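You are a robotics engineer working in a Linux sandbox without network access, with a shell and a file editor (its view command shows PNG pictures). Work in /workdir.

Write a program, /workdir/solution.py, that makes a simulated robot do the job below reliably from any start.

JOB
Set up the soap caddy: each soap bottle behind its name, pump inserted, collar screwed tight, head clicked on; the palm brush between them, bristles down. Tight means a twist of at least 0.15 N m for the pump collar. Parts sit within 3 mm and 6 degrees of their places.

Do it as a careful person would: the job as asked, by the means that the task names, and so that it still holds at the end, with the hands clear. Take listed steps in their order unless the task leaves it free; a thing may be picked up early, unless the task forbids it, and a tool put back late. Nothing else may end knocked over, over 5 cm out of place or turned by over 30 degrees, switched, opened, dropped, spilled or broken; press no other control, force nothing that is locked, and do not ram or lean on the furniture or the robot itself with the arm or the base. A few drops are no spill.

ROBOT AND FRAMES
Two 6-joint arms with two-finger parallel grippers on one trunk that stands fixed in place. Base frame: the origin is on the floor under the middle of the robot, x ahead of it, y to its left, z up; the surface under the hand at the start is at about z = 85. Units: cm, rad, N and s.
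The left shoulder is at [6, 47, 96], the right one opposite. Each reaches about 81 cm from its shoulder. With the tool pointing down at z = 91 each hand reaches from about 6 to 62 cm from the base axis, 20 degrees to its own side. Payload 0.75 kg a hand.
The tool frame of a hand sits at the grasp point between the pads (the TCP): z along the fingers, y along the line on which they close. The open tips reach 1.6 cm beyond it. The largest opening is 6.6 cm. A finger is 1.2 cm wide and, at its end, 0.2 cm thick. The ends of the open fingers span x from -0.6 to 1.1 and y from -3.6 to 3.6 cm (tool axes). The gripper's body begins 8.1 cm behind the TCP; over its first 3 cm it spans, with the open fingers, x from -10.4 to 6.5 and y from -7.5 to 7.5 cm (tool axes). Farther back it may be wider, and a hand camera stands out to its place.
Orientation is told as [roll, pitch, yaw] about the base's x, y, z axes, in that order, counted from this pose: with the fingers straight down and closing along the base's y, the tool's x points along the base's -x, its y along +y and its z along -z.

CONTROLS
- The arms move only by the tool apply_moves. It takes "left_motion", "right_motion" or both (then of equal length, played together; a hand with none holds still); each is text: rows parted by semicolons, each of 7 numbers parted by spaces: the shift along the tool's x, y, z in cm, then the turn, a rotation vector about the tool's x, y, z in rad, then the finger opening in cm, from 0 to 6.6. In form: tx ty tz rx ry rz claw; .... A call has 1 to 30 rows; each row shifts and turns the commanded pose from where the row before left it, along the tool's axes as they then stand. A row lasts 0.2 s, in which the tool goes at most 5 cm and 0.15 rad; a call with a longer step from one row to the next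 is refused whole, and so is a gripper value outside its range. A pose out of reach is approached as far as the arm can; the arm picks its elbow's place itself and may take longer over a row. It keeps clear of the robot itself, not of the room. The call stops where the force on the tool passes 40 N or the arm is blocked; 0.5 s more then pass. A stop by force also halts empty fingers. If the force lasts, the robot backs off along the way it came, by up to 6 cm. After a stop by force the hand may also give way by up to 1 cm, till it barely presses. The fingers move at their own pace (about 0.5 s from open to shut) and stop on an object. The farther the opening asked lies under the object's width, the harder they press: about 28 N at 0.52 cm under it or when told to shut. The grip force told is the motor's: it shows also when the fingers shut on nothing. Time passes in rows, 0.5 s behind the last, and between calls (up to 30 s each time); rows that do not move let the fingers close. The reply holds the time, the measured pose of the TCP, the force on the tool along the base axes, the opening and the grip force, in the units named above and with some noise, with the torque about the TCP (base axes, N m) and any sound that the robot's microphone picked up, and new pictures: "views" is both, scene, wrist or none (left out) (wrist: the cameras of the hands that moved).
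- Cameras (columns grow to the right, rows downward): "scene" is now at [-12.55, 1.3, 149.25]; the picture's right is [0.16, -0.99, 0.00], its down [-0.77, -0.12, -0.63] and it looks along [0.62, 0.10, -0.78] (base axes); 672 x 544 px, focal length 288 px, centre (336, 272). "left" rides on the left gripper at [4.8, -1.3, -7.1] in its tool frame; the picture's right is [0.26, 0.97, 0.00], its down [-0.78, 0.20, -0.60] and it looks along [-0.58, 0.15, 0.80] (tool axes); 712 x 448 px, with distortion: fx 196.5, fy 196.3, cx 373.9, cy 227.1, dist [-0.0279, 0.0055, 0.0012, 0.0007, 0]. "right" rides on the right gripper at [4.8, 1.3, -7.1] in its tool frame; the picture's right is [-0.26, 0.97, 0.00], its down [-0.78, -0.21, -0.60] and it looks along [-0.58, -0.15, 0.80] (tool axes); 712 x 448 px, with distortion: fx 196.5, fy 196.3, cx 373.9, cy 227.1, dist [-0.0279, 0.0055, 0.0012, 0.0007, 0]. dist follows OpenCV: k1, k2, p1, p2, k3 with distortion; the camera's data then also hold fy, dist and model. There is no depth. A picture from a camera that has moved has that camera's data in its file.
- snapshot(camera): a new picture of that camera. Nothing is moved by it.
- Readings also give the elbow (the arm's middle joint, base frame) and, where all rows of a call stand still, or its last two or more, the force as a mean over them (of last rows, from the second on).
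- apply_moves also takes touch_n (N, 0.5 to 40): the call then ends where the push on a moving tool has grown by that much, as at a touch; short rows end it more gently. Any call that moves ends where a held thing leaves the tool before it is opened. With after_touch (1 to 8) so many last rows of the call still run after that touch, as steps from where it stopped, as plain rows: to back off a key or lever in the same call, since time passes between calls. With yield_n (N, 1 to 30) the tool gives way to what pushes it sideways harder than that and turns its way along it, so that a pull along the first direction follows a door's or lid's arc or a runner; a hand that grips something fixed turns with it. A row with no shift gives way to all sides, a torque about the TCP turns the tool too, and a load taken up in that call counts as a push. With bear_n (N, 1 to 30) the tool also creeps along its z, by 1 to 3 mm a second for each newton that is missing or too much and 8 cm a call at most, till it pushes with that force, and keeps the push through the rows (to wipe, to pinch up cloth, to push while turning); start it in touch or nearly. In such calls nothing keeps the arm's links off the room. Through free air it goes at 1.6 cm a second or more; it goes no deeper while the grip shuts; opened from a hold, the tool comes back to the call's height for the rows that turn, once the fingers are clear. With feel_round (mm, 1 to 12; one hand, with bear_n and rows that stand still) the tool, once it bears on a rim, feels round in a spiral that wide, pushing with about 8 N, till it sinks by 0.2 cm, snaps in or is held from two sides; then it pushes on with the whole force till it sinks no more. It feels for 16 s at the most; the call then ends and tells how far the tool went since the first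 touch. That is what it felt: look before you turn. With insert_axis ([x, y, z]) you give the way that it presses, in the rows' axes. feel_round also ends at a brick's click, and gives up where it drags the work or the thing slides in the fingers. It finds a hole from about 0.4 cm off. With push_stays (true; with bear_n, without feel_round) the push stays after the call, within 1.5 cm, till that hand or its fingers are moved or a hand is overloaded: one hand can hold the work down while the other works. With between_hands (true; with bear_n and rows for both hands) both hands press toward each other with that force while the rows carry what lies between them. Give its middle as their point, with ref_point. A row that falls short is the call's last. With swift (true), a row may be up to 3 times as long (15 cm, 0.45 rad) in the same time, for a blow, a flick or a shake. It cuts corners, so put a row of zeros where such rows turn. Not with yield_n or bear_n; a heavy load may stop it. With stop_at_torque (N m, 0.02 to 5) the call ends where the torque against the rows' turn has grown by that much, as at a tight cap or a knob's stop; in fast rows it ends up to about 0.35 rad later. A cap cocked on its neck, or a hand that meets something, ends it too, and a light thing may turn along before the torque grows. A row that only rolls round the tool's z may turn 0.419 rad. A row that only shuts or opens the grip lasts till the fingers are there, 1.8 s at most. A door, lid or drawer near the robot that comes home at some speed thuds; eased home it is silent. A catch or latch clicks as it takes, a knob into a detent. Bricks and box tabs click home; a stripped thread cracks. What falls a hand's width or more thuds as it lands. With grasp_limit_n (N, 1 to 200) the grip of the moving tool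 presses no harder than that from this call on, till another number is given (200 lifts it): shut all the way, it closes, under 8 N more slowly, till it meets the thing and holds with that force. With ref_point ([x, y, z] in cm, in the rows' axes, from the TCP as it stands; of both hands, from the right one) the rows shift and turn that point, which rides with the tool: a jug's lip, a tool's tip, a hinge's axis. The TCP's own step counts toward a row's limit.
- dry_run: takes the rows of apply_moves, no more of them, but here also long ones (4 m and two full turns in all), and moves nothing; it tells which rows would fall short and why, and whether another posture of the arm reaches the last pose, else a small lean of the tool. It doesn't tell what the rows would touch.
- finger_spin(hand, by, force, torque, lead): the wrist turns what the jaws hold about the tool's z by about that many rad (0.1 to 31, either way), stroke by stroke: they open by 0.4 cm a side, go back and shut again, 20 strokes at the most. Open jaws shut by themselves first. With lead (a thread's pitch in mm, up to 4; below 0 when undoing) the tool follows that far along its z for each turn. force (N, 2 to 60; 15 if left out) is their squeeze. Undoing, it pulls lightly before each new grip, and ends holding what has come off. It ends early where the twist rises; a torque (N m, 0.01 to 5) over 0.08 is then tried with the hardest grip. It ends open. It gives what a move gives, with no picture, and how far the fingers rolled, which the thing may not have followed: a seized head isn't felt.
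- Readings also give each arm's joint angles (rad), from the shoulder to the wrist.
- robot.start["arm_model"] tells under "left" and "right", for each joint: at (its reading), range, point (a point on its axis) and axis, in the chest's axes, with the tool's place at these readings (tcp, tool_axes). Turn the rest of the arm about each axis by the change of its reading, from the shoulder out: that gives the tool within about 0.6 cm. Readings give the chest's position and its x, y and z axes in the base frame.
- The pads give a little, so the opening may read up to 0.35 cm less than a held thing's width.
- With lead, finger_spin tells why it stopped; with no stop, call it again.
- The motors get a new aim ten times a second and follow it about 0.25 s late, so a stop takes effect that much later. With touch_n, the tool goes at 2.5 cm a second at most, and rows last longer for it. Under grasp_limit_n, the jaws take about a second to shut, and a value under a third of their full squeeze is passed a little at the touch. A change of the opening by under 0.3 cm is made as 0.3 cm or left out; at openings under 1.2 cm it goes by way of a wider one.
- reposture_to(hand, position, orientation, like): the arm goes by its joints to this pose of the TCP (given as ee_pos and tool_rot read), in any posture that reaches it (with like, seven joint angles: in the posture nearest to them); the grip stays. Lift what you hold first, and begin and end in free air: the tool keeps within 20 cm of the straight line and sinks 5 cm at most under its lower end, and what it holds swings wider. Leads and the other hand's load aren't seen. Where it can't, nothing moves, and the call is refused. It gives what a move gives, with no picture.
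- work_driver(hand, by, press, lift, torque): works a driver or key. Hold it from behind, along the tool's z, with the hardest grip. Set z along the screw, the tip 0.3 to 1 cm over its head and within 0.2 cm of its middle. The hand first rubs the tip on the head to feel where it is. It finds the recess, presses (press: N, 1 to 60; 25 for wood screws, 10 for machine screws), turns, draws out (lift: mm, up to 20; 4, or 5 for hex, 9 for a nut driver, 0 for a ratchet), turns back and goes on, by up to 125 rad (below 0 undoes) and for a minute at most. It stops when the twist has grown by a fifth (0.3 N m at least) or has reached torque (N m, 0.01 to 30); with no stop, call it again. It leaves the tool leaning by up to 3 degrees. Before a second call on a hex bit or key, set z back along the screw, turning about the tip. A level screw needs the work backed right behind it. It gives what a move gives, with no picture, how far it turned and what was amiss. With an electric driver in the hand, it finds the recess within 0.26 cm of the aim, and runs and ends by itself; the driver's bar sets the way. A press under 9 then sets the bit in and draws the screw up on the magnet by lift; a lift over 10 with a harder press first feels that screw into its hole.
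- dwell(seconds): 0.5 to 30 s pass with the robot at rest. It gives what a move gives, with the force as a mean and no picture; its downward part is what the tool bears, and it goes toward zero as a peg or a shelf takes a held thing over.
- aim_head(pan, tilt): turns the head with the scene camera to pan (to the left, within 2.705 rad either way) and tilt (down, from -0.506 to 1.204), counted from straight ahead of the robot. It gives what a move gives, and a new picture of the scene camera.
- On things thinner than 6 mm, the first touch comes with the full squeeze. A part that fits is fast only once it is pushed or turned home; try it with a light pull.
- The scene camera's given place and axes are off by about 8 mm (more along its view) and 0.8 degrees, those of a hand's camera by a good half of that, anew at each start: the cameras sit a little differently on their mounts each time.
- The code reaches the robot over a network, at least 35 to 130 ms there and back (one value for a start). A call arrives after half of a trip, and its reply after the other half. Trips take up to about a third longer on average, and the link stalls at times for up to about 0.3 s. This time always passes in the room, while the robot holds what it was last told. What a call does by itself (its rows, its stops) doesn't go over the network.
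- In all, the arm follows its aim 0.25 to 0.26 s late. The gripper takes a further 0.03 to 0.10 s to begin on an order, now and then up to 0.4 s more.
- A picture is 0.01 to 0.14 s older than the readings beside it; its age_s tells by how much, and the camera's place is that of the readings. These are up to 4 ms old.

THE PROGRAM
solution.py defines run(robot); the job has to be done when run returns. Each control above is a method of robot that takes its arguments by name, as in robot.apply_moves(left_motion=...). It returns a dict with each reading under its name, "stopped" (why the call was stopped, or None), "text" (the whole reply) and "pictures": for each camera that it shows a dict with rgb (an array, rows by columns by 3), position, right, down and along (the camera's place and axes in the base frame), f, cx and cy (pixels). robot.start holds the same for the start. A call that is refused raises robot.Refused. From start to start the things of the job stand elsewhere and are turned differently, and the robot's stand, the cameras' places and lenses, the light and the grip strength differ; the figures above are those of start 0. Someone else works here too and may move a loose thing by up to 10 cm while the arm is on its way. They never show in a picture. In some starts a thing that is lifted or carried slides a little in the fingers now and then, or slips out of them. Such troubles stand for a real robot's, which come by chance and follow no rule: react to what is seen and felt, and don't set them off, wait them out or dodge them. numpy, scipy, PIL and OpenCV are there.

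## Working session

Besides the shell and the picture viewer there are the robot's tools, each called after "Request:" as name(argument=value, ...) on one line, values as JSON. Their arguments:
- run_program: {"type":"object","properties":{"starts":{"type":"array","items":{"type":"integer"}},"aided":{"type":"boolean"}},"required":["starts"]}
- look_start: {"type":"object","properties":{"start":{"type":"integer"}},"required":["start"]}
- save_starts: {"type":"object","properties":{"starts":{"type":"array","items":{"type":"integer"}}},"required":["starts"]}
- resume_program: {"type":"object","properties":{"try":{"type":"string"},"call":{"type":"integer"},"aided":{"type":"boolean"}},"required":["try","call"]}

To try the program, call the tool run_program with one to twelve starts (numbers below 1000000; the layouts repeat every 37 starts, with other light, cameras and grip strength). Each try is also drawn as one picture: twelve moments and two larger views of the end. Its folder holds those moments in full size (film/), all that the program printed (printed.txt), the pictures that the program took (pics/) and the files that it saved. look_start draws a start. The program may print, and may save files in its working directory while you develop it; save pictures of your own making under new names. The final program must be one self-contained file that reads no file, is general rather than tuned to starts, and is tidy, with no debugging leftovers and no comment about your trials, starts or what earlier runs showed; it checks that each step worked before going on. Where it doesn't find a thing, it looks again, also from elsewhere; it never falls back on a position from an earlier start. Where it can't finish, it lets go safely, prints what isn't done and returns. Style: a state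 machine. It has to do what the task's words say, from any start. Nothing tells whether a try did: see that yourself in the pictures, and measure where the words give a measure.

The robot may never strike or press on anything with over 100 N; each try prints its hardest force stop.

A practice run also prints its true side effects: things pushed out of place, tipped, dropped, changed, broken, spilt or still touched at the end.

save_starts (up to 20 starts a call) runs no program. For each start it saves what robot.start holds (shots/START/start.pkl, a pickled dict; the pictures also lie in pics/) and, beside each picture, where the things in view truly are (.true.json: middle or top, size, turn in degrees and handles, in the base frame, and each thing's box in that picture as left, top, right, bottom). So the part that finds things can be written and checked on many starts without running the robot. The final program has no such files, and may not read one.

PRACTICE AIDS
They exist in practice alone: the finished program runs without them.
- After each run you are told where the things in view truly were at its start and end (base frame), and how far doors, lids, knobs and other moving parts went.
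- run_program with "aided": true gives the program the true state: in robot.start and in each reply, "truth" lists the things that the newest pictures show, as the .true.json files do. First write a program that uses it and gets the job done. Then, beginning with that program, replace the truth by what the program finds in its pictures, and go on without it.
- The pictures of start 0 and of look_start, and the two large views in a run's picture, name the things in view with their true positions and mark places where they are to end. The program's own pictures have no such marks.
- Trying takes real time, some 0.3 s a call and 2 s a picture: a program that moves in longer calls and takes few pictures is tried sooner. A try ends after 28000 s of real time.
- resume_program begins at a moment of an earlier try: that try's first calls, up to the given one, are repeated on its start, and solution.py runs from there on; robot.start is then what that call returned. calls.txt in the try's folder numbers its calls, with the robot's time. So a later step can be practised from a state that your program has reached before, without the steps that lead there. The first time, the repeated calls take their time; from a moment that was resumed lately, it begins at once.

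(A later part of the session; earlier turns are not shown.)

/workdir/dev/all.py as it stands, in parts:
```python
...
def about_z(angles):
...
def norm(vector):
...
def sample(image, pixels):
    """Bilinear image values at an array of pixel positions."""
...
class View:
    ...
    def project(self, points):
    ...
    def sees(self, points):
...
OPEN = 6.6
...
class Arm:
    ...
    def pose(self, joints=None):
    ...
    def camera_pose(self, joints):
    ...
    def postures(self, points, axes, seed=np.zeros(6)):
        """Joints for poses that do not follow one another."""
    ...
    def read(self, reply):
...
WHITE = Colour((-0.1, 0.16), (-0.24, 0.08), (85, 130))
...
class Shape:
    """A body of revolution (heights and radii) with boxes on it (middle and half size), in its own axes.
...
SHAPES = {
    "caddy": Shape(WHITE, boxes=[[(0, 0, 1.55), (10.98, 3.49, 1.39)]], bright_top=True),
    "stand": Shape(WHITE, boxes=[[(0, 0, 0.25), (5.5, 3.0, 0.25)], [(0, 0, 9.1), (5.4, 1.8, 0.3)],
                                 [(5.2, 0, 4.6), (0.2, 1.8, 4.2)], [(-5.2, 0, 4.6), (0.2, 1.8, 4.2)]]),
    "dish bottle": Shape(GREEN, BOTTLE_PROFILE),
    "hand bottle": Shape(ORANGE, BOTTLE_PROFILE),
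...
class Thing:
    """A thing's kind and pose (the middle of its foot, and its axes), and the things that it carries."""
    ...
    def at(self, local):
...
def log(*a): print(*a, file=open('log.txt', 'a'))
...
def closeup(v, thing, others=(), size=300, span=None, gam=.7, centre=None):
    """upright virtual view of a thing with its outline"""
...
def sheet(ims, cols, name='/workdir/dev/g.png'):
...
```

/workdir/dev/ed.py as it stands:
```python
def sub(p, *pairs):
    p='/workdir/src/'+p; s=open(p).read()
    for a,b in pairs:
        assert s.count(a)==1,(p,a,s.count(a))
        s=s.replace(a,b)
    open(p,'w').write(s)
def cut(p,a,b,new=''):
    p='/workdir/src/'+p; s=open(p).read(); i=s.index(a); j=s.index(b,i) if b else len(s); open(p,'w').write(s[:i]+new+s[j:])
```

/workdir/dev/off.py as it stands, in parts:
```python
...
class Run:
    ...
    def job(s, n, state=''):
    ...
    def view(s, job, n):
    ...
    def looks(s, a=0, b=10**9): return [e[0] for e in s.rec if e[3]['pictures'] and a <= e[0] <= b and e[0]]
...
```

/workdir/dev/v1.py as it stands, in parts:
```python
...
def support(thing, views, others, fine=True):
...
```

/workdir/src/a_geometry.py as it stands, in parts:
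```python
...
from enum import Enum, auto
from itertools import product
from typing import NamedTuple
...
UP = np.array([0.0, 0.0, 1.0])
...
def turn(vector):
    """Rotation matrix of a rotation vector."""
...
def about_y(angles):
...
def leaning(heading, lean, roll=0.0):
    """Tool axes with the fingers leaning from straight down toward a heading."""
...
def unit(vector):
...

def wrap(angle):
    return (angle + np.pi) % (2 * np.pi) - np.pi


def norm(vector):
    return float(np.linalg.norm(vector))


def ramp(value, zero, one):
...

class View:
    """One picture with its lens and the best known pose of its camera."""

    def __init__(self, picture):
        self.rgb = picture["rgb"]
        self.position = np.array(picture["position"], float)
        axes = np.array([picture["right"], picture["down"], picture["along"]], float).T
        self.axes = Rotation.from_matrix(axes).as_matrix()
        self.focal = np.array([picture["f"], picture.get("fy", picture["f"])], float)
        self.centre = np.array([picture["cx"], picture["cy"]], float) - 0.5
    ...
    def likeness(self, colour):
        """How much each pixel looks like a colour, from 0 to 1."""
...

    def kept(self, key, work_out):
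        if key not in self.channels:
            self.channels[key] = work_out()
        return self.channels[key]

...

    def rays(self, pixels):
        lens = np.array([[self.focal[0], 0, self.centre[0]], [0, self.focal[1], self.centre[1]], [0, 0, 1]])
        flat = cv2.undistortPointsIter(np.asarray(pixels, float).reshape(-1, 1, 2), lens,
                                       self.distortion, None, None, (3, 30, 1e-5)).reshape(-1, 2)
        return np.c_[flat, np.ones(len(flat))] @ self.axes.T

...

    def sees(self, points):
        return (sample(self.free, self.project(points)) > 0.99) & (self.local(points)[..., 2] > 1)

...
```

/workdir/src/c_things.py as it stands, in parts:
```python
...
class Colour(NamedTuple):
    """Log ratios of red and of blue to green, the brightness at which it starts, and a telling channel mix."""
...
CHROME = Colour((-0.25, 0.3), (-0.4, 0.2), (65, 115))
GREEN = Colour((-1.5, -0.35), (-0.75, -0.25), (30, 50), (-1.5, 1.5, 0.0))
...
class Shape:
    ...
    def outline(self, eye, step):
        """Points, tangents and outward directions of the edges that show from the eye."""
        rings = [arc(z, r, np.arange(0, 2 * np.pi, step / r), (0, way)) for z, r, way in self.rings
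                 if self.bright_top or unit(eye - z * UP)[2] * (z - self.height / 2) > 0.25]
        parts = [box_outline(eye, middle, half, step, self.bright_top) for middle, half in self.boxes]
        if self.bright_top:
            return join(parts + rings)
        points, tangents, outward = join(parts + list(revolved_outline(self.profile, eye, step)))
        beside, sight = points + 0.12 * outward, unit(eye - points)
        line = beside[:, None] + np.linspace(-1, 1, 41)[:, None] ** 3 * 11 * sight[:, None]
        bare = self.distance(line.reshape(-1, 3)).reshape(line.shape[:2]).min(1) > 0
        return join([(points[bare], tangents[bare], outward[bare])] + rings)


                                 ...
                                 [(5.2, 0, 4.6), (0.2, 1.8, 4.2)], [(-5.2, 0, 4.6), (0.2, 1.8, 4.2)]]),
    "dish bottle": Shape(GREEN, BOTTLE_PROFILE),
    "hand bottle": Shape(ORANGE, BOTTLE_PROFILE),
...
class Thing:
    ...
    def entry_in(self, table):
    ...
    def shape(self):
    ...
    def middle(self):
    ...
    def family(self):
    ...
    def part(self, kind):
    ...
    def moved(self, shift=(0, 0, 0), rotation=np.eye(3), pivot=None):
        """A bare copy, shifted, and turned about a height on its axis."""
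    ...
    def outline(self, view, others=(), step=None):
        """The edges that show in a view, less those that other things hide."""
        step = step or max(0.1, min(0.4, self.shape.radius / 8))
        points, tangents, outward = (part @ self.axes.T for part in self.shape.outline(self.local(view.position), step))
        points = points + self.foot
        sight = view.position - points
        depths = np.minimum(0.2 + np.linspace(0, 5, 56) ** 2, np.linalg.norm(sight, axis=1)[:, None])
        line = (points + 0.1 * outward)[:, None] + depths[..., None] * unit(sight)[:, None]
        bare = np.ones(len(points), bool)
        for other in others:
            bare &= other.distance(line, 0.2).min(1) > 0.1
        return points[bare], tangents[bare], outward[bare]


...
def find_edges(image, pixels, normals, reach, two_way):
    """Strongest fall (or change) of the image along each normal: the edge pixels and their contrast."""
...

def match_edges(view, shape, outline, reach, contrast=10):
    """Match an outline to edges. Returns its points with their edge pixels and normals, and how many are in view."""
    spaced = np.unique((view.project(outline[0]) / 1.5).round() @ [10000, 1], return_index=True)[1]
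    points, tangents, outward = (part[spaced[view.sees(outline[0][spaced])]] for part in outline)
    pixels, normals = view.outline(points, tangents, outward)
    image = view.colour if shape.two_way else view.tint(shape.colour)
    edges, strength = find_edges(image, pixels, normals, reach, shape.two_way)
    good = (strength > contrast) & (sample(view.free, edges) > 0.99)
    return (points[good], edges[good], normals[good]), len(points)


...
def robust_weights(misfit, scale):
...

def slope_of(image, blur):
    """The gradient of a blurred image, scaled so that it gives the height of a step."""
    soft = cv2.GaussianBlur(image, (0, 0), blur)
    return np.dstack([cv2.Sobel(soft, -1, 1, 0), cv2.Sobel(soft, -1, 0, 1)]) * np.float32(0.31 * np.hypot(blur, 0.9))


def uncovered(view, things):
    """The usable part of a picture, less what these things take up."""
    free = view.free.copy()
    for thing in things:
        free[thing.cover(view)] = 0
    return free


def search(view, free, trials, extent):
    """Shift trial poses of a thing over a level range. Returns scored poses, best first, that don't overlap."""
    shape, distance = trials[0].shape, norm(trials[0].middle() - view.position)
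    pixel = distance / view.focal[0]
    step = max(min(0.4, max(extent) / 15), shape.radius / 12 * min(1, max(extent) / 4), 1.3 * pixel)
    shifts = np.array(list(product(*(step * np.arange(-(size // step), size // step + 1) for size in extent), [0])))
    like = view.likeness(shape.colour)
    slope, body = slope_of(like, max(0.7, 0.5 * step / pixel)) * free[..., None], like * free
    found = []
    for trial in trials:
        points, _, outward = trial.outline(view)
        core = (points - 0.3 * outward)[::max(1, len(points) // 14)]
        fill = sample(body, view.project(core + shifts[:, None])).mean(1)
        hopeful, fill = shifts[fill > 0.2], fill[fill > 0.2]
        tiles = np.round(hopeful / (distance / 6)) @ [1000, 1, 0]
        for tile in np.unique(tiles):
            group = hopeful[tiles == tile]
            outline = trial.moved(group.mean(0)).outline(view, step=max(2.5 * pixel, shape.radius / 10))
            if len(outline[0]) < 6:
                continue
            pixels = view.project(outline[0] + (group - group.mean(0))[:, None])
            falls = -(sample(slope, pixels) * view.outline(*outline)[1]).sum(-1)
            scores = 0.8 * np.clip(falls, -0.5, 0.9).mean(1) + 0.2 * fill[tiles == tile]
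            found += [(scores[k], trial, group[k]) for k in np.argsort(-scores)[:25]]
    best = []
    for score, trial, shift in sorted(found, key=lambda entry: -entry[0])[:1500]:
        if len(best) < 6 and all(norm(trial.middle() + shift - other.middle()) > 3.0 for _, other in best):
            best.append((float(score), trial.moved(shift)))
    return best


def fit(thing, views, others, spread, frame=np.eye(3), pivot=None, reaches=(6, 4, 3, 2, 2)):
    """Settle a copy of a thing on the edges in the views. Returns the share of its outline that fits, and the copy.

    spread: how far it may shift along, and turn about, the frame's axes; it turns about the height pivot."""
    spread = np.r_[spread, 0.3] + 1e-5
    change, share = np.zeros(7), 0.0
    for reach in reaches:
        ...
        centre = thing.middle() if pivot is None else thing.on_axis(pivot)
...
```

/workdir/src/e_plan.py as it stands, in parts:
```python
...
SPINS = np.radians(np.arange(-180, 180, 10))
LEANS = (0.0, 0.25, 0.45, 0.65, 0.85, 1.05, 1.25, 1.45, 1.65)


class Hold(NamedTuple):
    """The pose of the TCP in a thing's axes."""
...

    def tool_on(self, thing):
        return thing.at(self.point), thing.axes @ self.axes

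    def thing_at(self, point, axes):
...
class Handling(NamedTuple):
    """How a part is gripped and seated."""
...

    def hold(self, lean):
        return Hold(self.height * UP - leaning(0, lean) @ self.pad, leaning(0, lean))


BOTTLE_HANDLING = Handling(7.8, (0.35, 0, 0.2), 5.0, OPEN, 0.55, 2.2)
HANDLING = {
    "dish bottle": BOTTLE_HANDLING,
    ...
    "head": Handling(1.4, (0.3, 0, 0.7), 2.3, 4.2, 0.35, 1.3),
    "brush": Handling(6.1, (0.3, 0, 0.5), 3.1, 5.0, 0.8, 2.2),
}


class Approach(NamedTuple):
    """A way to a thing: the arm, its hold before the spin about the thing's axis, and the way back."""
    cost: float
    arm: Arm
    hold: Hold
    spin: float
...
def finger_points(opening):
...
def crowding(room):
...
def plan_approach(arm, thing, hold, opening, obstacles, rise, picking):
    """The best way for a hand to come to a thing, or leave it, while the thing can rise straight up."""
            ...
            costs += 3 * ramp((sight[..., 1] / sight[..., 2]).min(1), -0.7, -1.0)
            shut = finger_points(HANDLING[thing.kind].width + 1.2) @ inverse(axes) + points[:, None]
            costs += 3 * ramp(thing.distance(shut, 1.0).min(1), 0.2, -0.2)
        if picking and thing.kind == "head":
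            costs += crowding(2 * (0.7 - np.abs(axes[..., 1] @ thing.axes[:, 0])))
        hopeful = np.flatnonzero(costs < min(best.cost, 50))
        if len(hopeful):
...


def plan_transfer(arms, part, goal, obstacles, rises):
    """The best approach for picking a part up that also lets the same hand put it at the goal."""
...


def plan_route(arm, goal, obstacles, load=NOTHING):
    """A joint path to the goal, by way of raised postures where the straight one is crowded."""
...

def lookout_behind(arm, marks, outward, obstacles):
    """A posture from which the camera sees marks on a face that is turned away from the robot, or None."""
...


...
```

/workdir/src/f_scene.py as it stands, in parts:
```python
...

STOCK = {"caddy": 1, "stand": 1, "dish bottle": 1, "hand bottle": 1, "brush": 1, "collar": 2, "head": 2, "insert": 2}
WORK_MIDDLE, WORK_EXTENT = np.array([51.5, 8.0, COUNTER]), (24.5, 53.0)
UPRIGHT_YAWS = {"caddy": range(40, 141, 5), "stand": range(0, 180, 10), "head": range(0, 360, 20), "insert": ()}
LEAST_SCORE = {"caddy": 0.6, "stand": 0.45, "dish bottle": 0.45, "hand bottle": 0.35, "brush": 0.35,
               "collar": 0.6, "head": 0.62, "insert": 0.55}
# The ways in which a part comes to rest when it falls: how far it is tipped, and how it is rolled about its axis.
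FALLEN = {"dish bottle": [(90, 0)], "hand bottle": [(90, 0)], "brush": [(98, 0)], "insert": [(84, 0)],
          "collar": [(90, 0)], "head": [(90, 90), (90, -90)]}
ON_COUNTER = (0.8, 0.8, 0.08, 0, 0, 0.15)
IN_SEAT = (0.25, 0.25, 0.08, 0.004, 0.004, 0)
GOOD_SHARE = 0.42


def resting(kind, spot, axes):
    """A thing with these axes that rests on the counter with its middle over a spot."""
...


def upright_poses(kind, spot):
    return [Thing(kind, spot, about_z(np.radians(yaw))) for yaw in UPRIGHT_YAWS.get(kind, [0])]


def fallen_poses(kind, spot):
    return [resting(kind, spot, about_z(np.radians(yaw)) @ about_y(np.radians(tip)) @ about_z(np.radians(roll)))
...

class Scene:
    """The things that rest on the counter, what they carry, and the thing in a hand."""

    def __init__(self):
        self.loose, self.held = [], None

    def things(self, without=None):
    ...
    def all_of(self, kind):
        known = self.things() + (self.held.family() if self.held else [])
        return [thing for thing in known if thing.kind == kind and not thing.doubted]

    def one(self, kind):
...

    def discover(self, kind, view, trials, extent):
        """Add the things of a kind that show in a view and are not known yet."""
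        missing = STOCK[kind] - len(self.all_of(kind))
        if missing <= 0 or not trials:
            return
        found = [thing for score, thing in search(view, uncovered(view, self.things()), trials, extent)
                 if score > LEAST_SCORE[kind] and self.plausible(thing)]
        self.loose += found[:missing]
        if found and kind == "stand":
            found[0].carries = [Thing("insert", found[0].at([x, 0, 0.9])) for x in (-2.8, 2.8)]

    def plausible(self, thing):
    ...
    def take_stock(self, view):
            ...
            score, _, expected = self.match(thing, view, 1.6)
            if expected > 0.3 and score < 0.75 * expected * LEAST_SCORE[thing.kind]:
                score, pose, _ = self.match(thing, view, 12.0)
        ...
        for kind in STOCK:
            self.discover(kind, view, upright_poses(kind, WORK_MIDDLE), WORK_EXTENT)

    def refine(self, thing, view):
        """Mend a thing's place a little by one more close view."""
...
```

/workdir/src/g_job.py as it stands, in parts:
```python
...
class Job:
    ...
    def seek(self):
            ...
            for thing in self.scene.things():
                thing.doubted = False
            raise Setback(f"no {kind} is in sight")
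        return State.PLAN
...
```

View /workdir/dev/g.png

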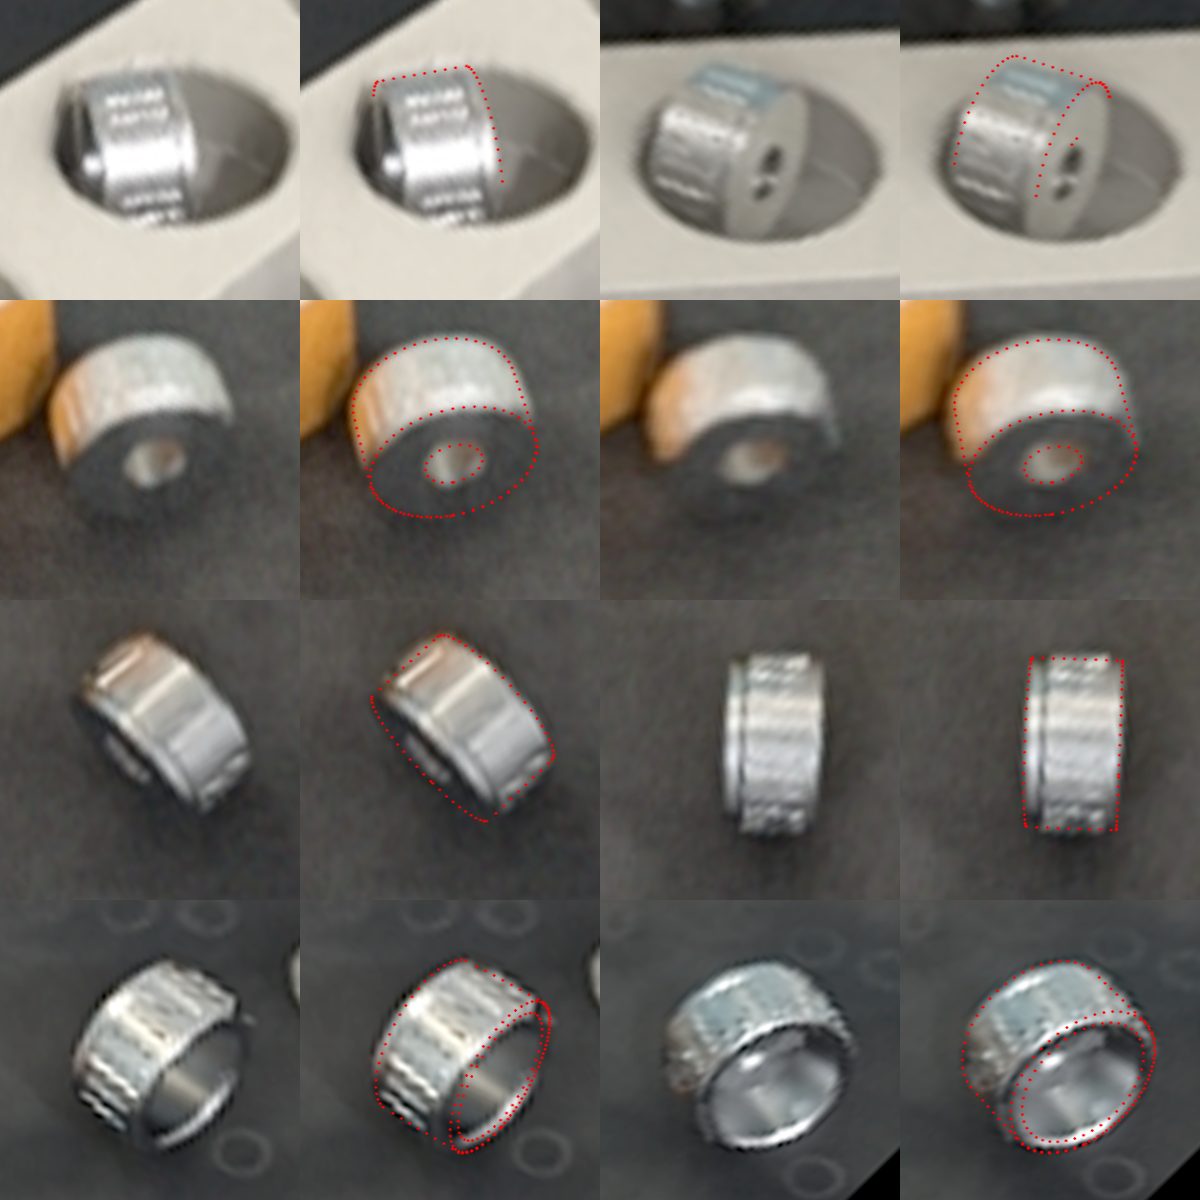

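```bash
cd /workdir/dev && cat > v3.py <<'E'
from off import *
SH=Shape(WHITE,boxes=[[(0,0,4.2),(8.15,3.15,4.2)]]); SHAPES['scrubber']=SH
ims=[]
for s in (0,2,4,6,7,9,10,12):
    r=Run(24,s); j=r.job(60,'CHOOSE'); best=[]
    for n in r.looks(1,70):
        ts=[t for t in r.by[n][3].get('truth') or [] if 'scrub' in t['name']]
        if ts:
            t=ts[0]; th=Thing('scrubber',np.r_[t['centre'][:2],85],about_z(np.radians(t['yaw']))); v=r.view(j,n)
            best.append((v.sees(th.at(SH.skin)).mean()/norm(v.position-th.foot)**.3,n,v,th))
    if best:
        _,n,v,th=max(best,key=lambda b:b[0]); ims.append(closeup(v,th,size=300,span=11))
        sc=[b for b in best if b[2].arm is None]
        if sc: 
            _,n,v,th=sc[-1]; ims.append(closeup(v,th,size=300,span=11)); p=v.project(th.at([[-4,0,7.5],[0,0,7.7],[-5,0,4],[0,-2,3.5]])); c=sample(v.colour,p); print(s,c.round().tolist(),np.log((c[:,0]+4)/(c[:,1]+4)).round(2),np.log((c[:,2]+4)/(c[:,1]+4)).round(2))
sheet(ims,4)
E
python3 - <<'E'
import re
s=open('/workdir/dev/off.py').read()
if 'Thing.fallen' not in s: open('/workdir/dev/off.py','w').write(s+"\nThing.fallen = False\n")
E
python3 v3.py
```

```text
0 [[169.0, 148.0, 63.0], [127.0, 114.0, 67.0], [112.0, 95.0, 40.0], [120.0, 105.0, 47.0]] [0.13 0.11 0.15 0.13] [-0.81 -0.51 -0.8  -0.75]
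6 [[255.0, 243.0, 114.0], [254.0, 215.0, 88.0], [231.0, 191.0, 72.0], [245.0, 203.0, 85.0]] [0.05 0.17 0.19 0.19] [-0.74 -0.87 -0.94 -0.84]
7 [[250.0, 210.0, 90.0], [247.0, 207.0, 90.0], [165.0, 128.0, 45.0], [207.0, 172.0, 75.0]] [0.17 0.18 0.25 0.18] [-0.82 -0.81 -1.   -0.8 ]
10 [[229.0, 193.0, 81.0], [231.0, 196.0, 84.0], [136.0, 108.0, 39.0], [195.0, 166.0, 70.0]] [0.17 0.16 0.22 0.16] [-0.84 -0.82 -0.95 -0.83]
12 [[254.0, 229.0, 106.0], [252.0, 218.0, 98.0], [228.0, 188.0, 76.0], [219.0, 178.0, 71.0]] [0.1  0.14 0.19 0.21] [-0.75 -0.78 -0.87 -0.89]
```

View /workdir/dev/g.png

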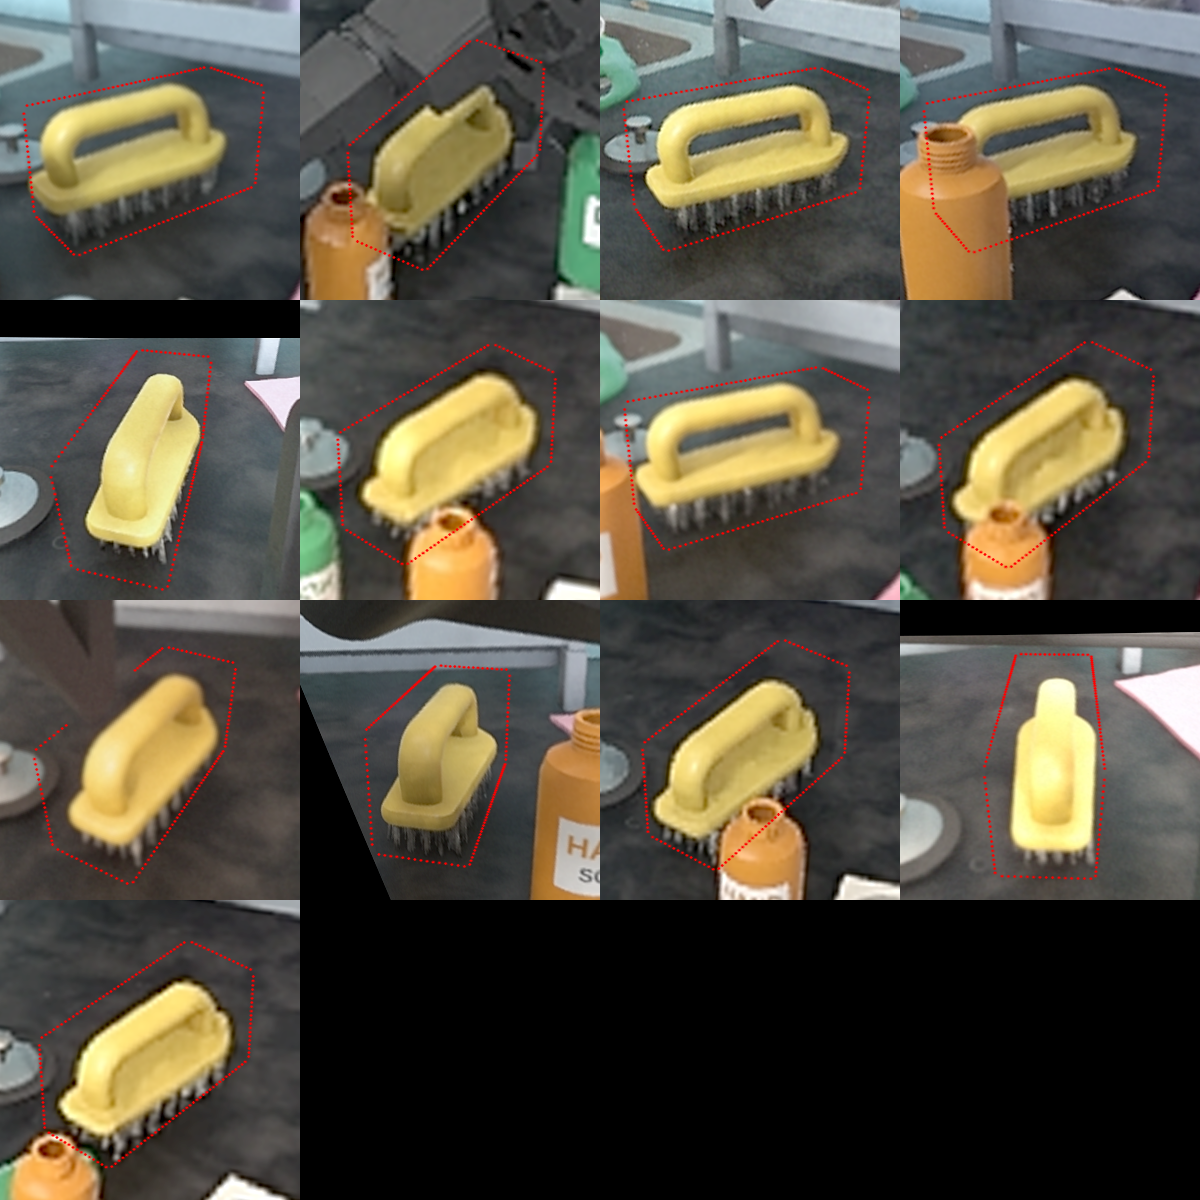

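```bash
cd /workdir && python3 - <<'E'
import sys; sys.path.insert(0,'dev')
from ed import *
cut('a_geometry.py','def wrap(angle):','def norm(')
cut('a_geometry.py','    def rays(self, pixels):','    def sees(')
sub('a_geometry.py',
('''class View:
''','''def slope_of(image, blur):
    """The gradient of a blurred image, scaled so that it gives the height of a step."""
    soft = cv2.GaussianBlur(image, (0, 0), blur)
    return np.dstack([cv2.Sobel(soft, -1, 1, 0), cv2.Sobel(soft, -1, 0, 1)]) * np.float32(0.31 * np.hypot(blur, 0.9))


def doubled(x, y):
    """A direction with its angle doubled, so that it equals its opposite."""
    return np.stack([x * x - y * y, 2 * x * y], -1)


class View:
'''),
('''    def kept(self''','''    def grain(self, blur):
        """The doubled direction across the edge at each pixel; short where there is no clear edge."""
        def work_out():
            x, y = np.split(slope_of(self.colour, 0.7), 2, -1)
            return cv2.GaussianBlur(doubled(x, y).mean(-2) / ((x * x + y * y).mean(-1, keepdims=True) + 225), (0, 0), blur)
        return self.kept(blur, work_out)

    def kept(self'''))
cut('c_things.py','def slope_of(','def uncovered(')
sub('c_things.py',
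('(z - self.height / 2) > 0.25]','(z - self.height / 2) > 0.1]'),
('''WOOD = ''','''YELLOW = Colour((0.02, 0.26), (-1.1, -0.62), (60, 90), (0.5, 0.5, -1.0))
WOOD = '''),
('''    "dish bottle": Shape(GREEN''','''    "scrubber": Shape(YELLOW, boxes=[[(0, 0, 3.0), (7.9, 2.6, 0.6)], [(0, 0, 5.9), (6.0, 1.1, 2.3)]]),
    "dish bottle": Shape(GREEN'''),
('''        bare = np.ones(len(points), bool)
''','''        # Below its middle, chrome mirrors the counter and does not stand out from it.
        bare = (points[:, 2] > self.middle()[2] - 0.3) | (self.shape.colour is not CHROME)
'''),
('''def match_edges(view, shape, outline, reach, contrast=10):
    """Match an outline to edges. Returns its points with their edge pixels and normals, and how many are in view."""
    spaced = np.unique((view.project(outline[0]) / 1.5).round() @ [10000, 1], return_index=True)[1]
    points, tangents, outward = (part[spaced[view.sees(outline[0][spaced])]] for part in outline)
''','''def in_picture(view, outline):
    """The part of an outline that is in a picture, thinned out to what its pixels resolve."""
    spaced = np.unique((view.project(outline[0]) / 1.5).round() @ [10000, 1], return_index=True)[1]
    return [part[spaced[view.sees(outline[0][spaced])]] for part in outline]


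def match_edges(view, shape, outline, reach, contrast=10):
    """Match an outline to edges. Returns its points with their edge pixels and normals, and how many are in view."""
    points, tangents, outward = in_picture(view, outline)
'''),
('''    like = view.likeness(shape.colour)
    slope, body = slope_of(like, max(0.7, 0.5 * step / pixel)) * free[..., None], like * free
''','''    like, blur, edgewise = view.likeness(shape.colour), max(0.7, 0.5 * step / pixel), trials[0].fallen
    field, body = (view.grain(0.6 * blur) if edgewise else -slope_of(like, blur)) * free[..., None], like * free
'''),
('''(distance / 6)) @''','''(distance / (3 if edgewise else 6))) @'''),
('''            falls = -(sample(slope, pixels) * view.outline(*outline)[1]).sum(-1)
''','''            normals = view.outline(*outline)[1]
            falls = (sample(field, pixels) * (doubled(*normals.T) if edgewise else normals)).sum(-1)
'''),
('''def fit(thing''','''def support(thing, views, others):
    """How well the views bear a pose out, from 0 to 1: by its edges, its colour, and how much of it they show."""
    edges, colours = [], []
    for view in views:
        outline = in_picture(view, thing.outline(view, others, 0.15))
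        pixels, normals = view.outline(*outline)
        misses = np.linalg.norm(find_edges(view.colour, pixels, normals, 3, True)[0] - pixels, axis=1)
        edges.append((sample(view.grain(0.3), pixels) * doubled(*normals.T)).sum(1) * robust_weights(misses, 1.5))
        colours.append(sample(view.likeness(thing.shape.colour), view.project(outline[0] - 0.3 * outline[2])))
    shown = np.concatenate(edges).size + 1e-6
    enough = np.mean([min(1.0, 4 * len(seen) / len(thing.outline(view, (), 0.15)[0])) for seen, view in zip(edges, views)])
    return np.concatenate(edges).sum() / shown * ramp(np.concatenate(colours).sum() / shown, 0.0, 0.4) * min(1.0, 1.4 * enough)


def fit(thing'''))

# ---- planning
sub('e_plan.py',
('''LEANS = (0.0, 0.25, 0.45, 0.65, 0.85, 1.05, 1.25, 1.45, 1.65)
''','''LEANS = (0.0, 0.25, 0.45, 0.65, 0.85, 1.05, 1.25, 1.45, 1.65)
FALLEN_LEANS = [way * lean for lean in np.arange(0.25, 2.7, 0.2) for way in (1, -1)]
'''),
('''    def tool_on(self, thing):
        return thing.at(self.point), thing.axes @ self.axes
''','''    def laid(self, tip, shape):
        """The hold as seen from a spot on which the thing rests, tipped about the line on which the fingers close."""
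        rotation = turn(-tip * np.sign(self.axes[2, 0]) * self.axes[:, 1])
        origin = np.r_[rotation[:2, 2] * shape.height / 2, (shape.skin @ rotation[2]).min()]
        return Hold(rotation @ self.point - origin, rotation @ self.axes)

    def tool_on(self, thing):
        return thing.at(self.point), thing.axes @ self.axes
'''),
('''    def hold(self, lean):
        return Hold(self.height * UP - leaning(0, lean) @ self.pad, leaning(0, lean))
''','''    def hold(self, lean, side=1):
        return Hold(self.height * UP - leaning(0, lean) @ np.multiply(self.pad, [1, side, 1]), leaning(0, lean))
'''),
('''    "brush": Handling(6.1, (0.3, 0, 0.5), 3.1, 5.0, 0.8, 2.2),
''','''    "brush": Handling(6.1, (0.3, 0, 0.5), 3.1, 5.0, 0.8, 2.2),
    "fallen dish bottle": FALLEN_BOTTLE_HANDLING,
    "fallen hand bottle": FALLEN_BOTTLE_HANDLING,
    "fallen insert": Handling(10.6, (0.3, 0, 0.9), 0.8, 2.8, 1.05, 8.5),
    "fallen collar": Handling(0.9, (0.3, 0, 0.9), 3.3, 5.0, 0.85, 4.2),
    # It is held between the tip of its spout and its back.
    "fallen head": Handling(1.55, (0.3, 1.2, 0.9), 4.6, OPEN, 0.85, 1.3),
    "fallen brush": Handling(6.1, (0.3, 0, 0.6), 3.1, 5.0, 1.05, 2.2),
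'''),
('''HANDLING = {''','''FALLEN_BOTTLE_HANDLING = BOTTLE_HANDLING._replace(height=7.0, lean=1.05)
HANDLING = {'''),
('''finger_points(HANDLING[thing.kind].width + 1.2)''','''finger_points(thing.entry_in(HANDLING).width + 1.2)'''),
('''            costs += crowding(2 * (0.7 - np.abs(axes[..., 1] @ thing.axes[:, 0])))
''','''            spout = axes[..., 1] @ thing.axes[:, 0]
            costs += crowding(30 * (spout * np.sign(hold.point[1]) - 0.96) if thing.fallen else 2 * (0.7 - np.abs(spout)))
'''))
cut('e_plan.py','def plan_transfer(','def plan_route(','''def plan_picks(arms, part, obstacles, rise):
    """The best approach to a part for each hand and each hold, as they are asked for, and the least that it costs."""
    handling = part.entry_in(HANDLING)
    leans = sorted(FALLEN_LEANS if part.fallen else LEANS, key=lambda lean: abs(abs(lean) - handling.lean))
    return [(1.5 * abs(abs(lean) - handling.lean),
             cache(partial(plan_approach, arm, part, handling.hold(lean, side), handling.opening, obstacles, rise, True)))
            for lean, arm, side in product(leans, arms, (1, -1) if handling.pad[1] else (1,))]


def plan_transfer(picks, part, goal, obstacles, rise, tip=0.0):
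    """The best of the picks that also lets the same hand put the part at the goal, tipped by an angle."""
    best = Approach(np.inf, None, None, 0.0, UP)
    for cost, pick in picks:
        if cost < best.cost:
            cost += pick().cost
        if cost < best.cost:
            hold = pick().hold.laid(tip, part.shape)
            cost += plan_approach(pick().arm, goal, hold, part.entry_in(HANDLING).opening, obstacles, rise, False).cost
        if cost < best.cost:
            best = pick()._replace(cost=cost)
    return best


''')
sub('a_geometry.py',('from itertools','from functools import cache, partial\nfrom itertools'))
sub('e_plan.py',('''def lookout_behind(''','''def spread_out(arm, postures, spot, count):
    """Of the postures, the one that looks most steeply at a spot, and others that see it from far apart."""
    sights = unit(arm.camera_pose(postures)[0] - spot)
    chosen = [np.argmax(sights[:, 2])]
    while len(chosen) < count:
        chosen.append(np.argmin((sights @ sights[chosen].T).max(1) + (sights[:, 2] < 0.7)))
    return postures[np.unique(chosen)]


def lookout_behind('''))

# ---- scene
cut('f_scene.py','# The ways in which a part comes','ON_COUNTER =','''# The ways in which a part comes to rest when it falls: how far it is tipped, and how it is rolled about its axis.
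RESTING = {"dish bottle": [(0, 0), (90, 0)], "hand bottle": [(0, 0), (90, 0)], "brush": [(0, 0), (95, 0)],
           "insert": [(84, 0), (105, 0), (66, 0)], "collar": [(0, 0), (90, 0), (180, 0)],
           "head": [(0, 0), (90, 77), (90, -77), (180, 0)]}
STAND_HOLES = [(-2.8, 0, 0.9), (2.8, 0, 0.9)]
ANYHOW = (0.6, 0.6, 0.3, 0.06, 0.06, 0.15)
''')
cut('f_scene.py','def resting(','def upright_poses(')
cut('f_scene.py','def fallen_poses(','class Scene','''def resting_poses(kind, spot):
    """For each way of resting, the poses in which a fallen thing may lie over a spot."""
    for tip, roll in np.radians(RESTING[kind]):
        yaws = np.radians(range(0, 360, 12)) if np.sin(tip) > 0.1 or kind == "head" else [0.0]
        poses = [Thing(kind, spot, about_z(yaw) @ about_y(tip) @ about_z(roll), True) for yaw in yaws]
        yield [pose.moved(np.r_[(spot - pose.middle())[:2], spot[2] - pose.at(pose.shape.skin)[:, 2].min()]) for pose in poses]


''')
sub('f_scene.py',
('''"head": 2, "insert": 2}''','''"head": 2, "insert": 2,
         "scrubber": 1}'''),
('''"stand": range(0, 180, 10), "head": range(0, 360, 20), "insert": ()}''','''"stand": range(0, 180, 10), "head": range(0, 360, 20), "insert": (),
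                "scrubber": range(0, 180, 10)}'''),
('''"head": 0.62, "insert": 0.55}''','''"head": 0.62, "insert": 0.55, "scrubber": 0.4}'''),
('''"""The things that rest on the counter, what they carry, and the thing in a hand."""''',
 '''"""The things that rest on the counter, what they carry, the thing in a hand, and parts that have to be sought."""'''),
('self.loose, self.held = [], None','self.loose, self.held, self.missing = [], None, []'),
('''        known = self.things() + (self.held.family() if self.held else [])
        return [thing for thing in known if thing.kind == kind and not thing.doubted]
''','''        roots = self.loose + self.missing + ([self.held] if self.held else [])
        return [thing for root in roots for thing in root.family() if thing.kind == kind]
'''),
('''found[0].at([x, 0, 0.9])) for x in (-2.8, 2.8)]''','''foot) for foot in found[0].at(STAND_HOLES)[:STOCK["insert"] - len(self.all_of("insert"))]]'''),
('''            if expected > 0.3 and score <''','''            if not thing.fallen and expected > 0.3 and score <'''),
('''                    thing.doubted = False
''',''),
('''    def refine(self''','''    def guesses(self, kind, view, spot, extent):
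        """Scored poses in which a part may have come to rest round a spot, the best three for each way of resting."""
        free = uncovered(view, self.things())
        return [found for trials in resting_poses(kind, spot) for found in search(view, free, trials, extent)[:3]]

    def identify(self, part, views, spot, extent, seats):
        """The pose of a missing part round a spot, or in one of the seats, that the views bear out best, and how well."""
        others = self.things()
        poses = [pose for view in views for _, pose in self.guesses(part.kind, view, spot, (extent, extent))]
        poses.sort(key=lambda pose: -support(pose, views, others))
        poses = [fit(pose, views, others, ANYHOW)[1] for pose in poses[:12]]
        poses += [fit(pose.moved(rotation=turn(np.pi * pose.axes[:, 0])), views, others, ANYHOW)[1] for pose in poses[:4]]
        poses = [pose for pose in poses if self.plausible(pose)]
        poses += [fit(pose, views, others, IN_SEAT)[1] for seat in seats for pose in upright_poses(part.kind, seat)]
        return max(((support(pose, views, others) + 0.03 * pose.axes[:, 2] @ part.axes[:, 2], pose) for pose in poses),
                   key=lambda result: result[0], default=(0.0, part))

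    def refine(self'''),
('"head": range(0, 360, 20), "insert": (),','"head": range(0, 360, 20),'),
('''        if missing <= 0 or not trials:
''','''        if missing <= 0 or kind == "insert":
'''),
('''    def discover(self, kind, view, trials, extent):
        """Add the things of a kind that show in a view and are not known yet."""
''','''    def discover(self, kind, view, spot, extent):
        """Add the things of a kind that stand upright in a view and are not known yet. Inserts come with their stand."""
'''),
('uncovered(view, self.things()), trials, extent)\n                 if','uncovered(view, self.things()), upright_poses(kind, spot), extent)\n                 if'),
('self.discover(kind, view, upright_poses(kind, WORK_MIDDLE), WORK_EXTENT)','self.discover(kind, view, WORK_MIDDLE, WORK_EXTENT)'),
)
E
grep -n "HANDLING\[\|plan_transfer\|doubted" src/g_job.py | cut -c1-170
```

```text
94:        return HANDLING[self.part.kind].depth if self.spot is None else 0.0
97:        return HANDLING[part.kind].depth + 1.5 if part not in self.scene.loose else 3.0
161:        if arm.gap < 0.5 * HANDLING[part.kind].width:
164:        pivot, riders = HANDLING[part.kind].height, part.family()[1:]
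300:        goal, depth = Thing(self.step.kind, self.seat_of(self.step)), HANDLING[self.step.kind].depth
301:        ways = [(plan_transfer(self.arms, part, goal, self.scene.things(part), (self.rise_of(part), depth + 1.5)), part)
316:                onward = plan_transfer(self.arms, moved, Thing(part.kind, seat), obstacles, (3.0, HANDLING[part.kind].depth + 1.5))
321:                way = plan_transfer(self.arms, part, moved, obstacles, (self.rise_of(part), 2.0))
349:                thing.doubted = False
363:        arm, way, handling = self.way.arm, self.way, HANDLING[part.kind]
393:        part.doubted = not part.carries and self.scene.lineage(part)[0].kind != "caddy"
398:        view, rise, height = arm.look(), self.rise_of(part), HANDLING[part.kind].height
410:        way = plan_approach(arm, self.goal(), self.hold, HANDLING[part.kind].opening, self.scene.things(), depth + 1.5, False)
426:            way = plan_approach(arm, Thing(part.kind, spot), self.hold, HANDLING[part.kind].opening, self.scene.things(), 2.0, False)
460:        arm.grip(HANDLING[part.kind].opening)
488:        arm.opening, turner.arm.opening = OPEN, HANDLING["collar"].opening
512:            excess = way.arm.gap - HANDLING["collar"].width
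515:            way.arm.grip(HANDLING["collar"].opening)
520:        (_, brace, turner, last_spin), handling = self.twist, HANDLING["collar"]
551:        head, handling = self.seated(self.step), HANDLING["head"]
580:        if self.scene.held and self.way.arm.gap < 0.5 * HANDLING[self.part.kind].width:
```

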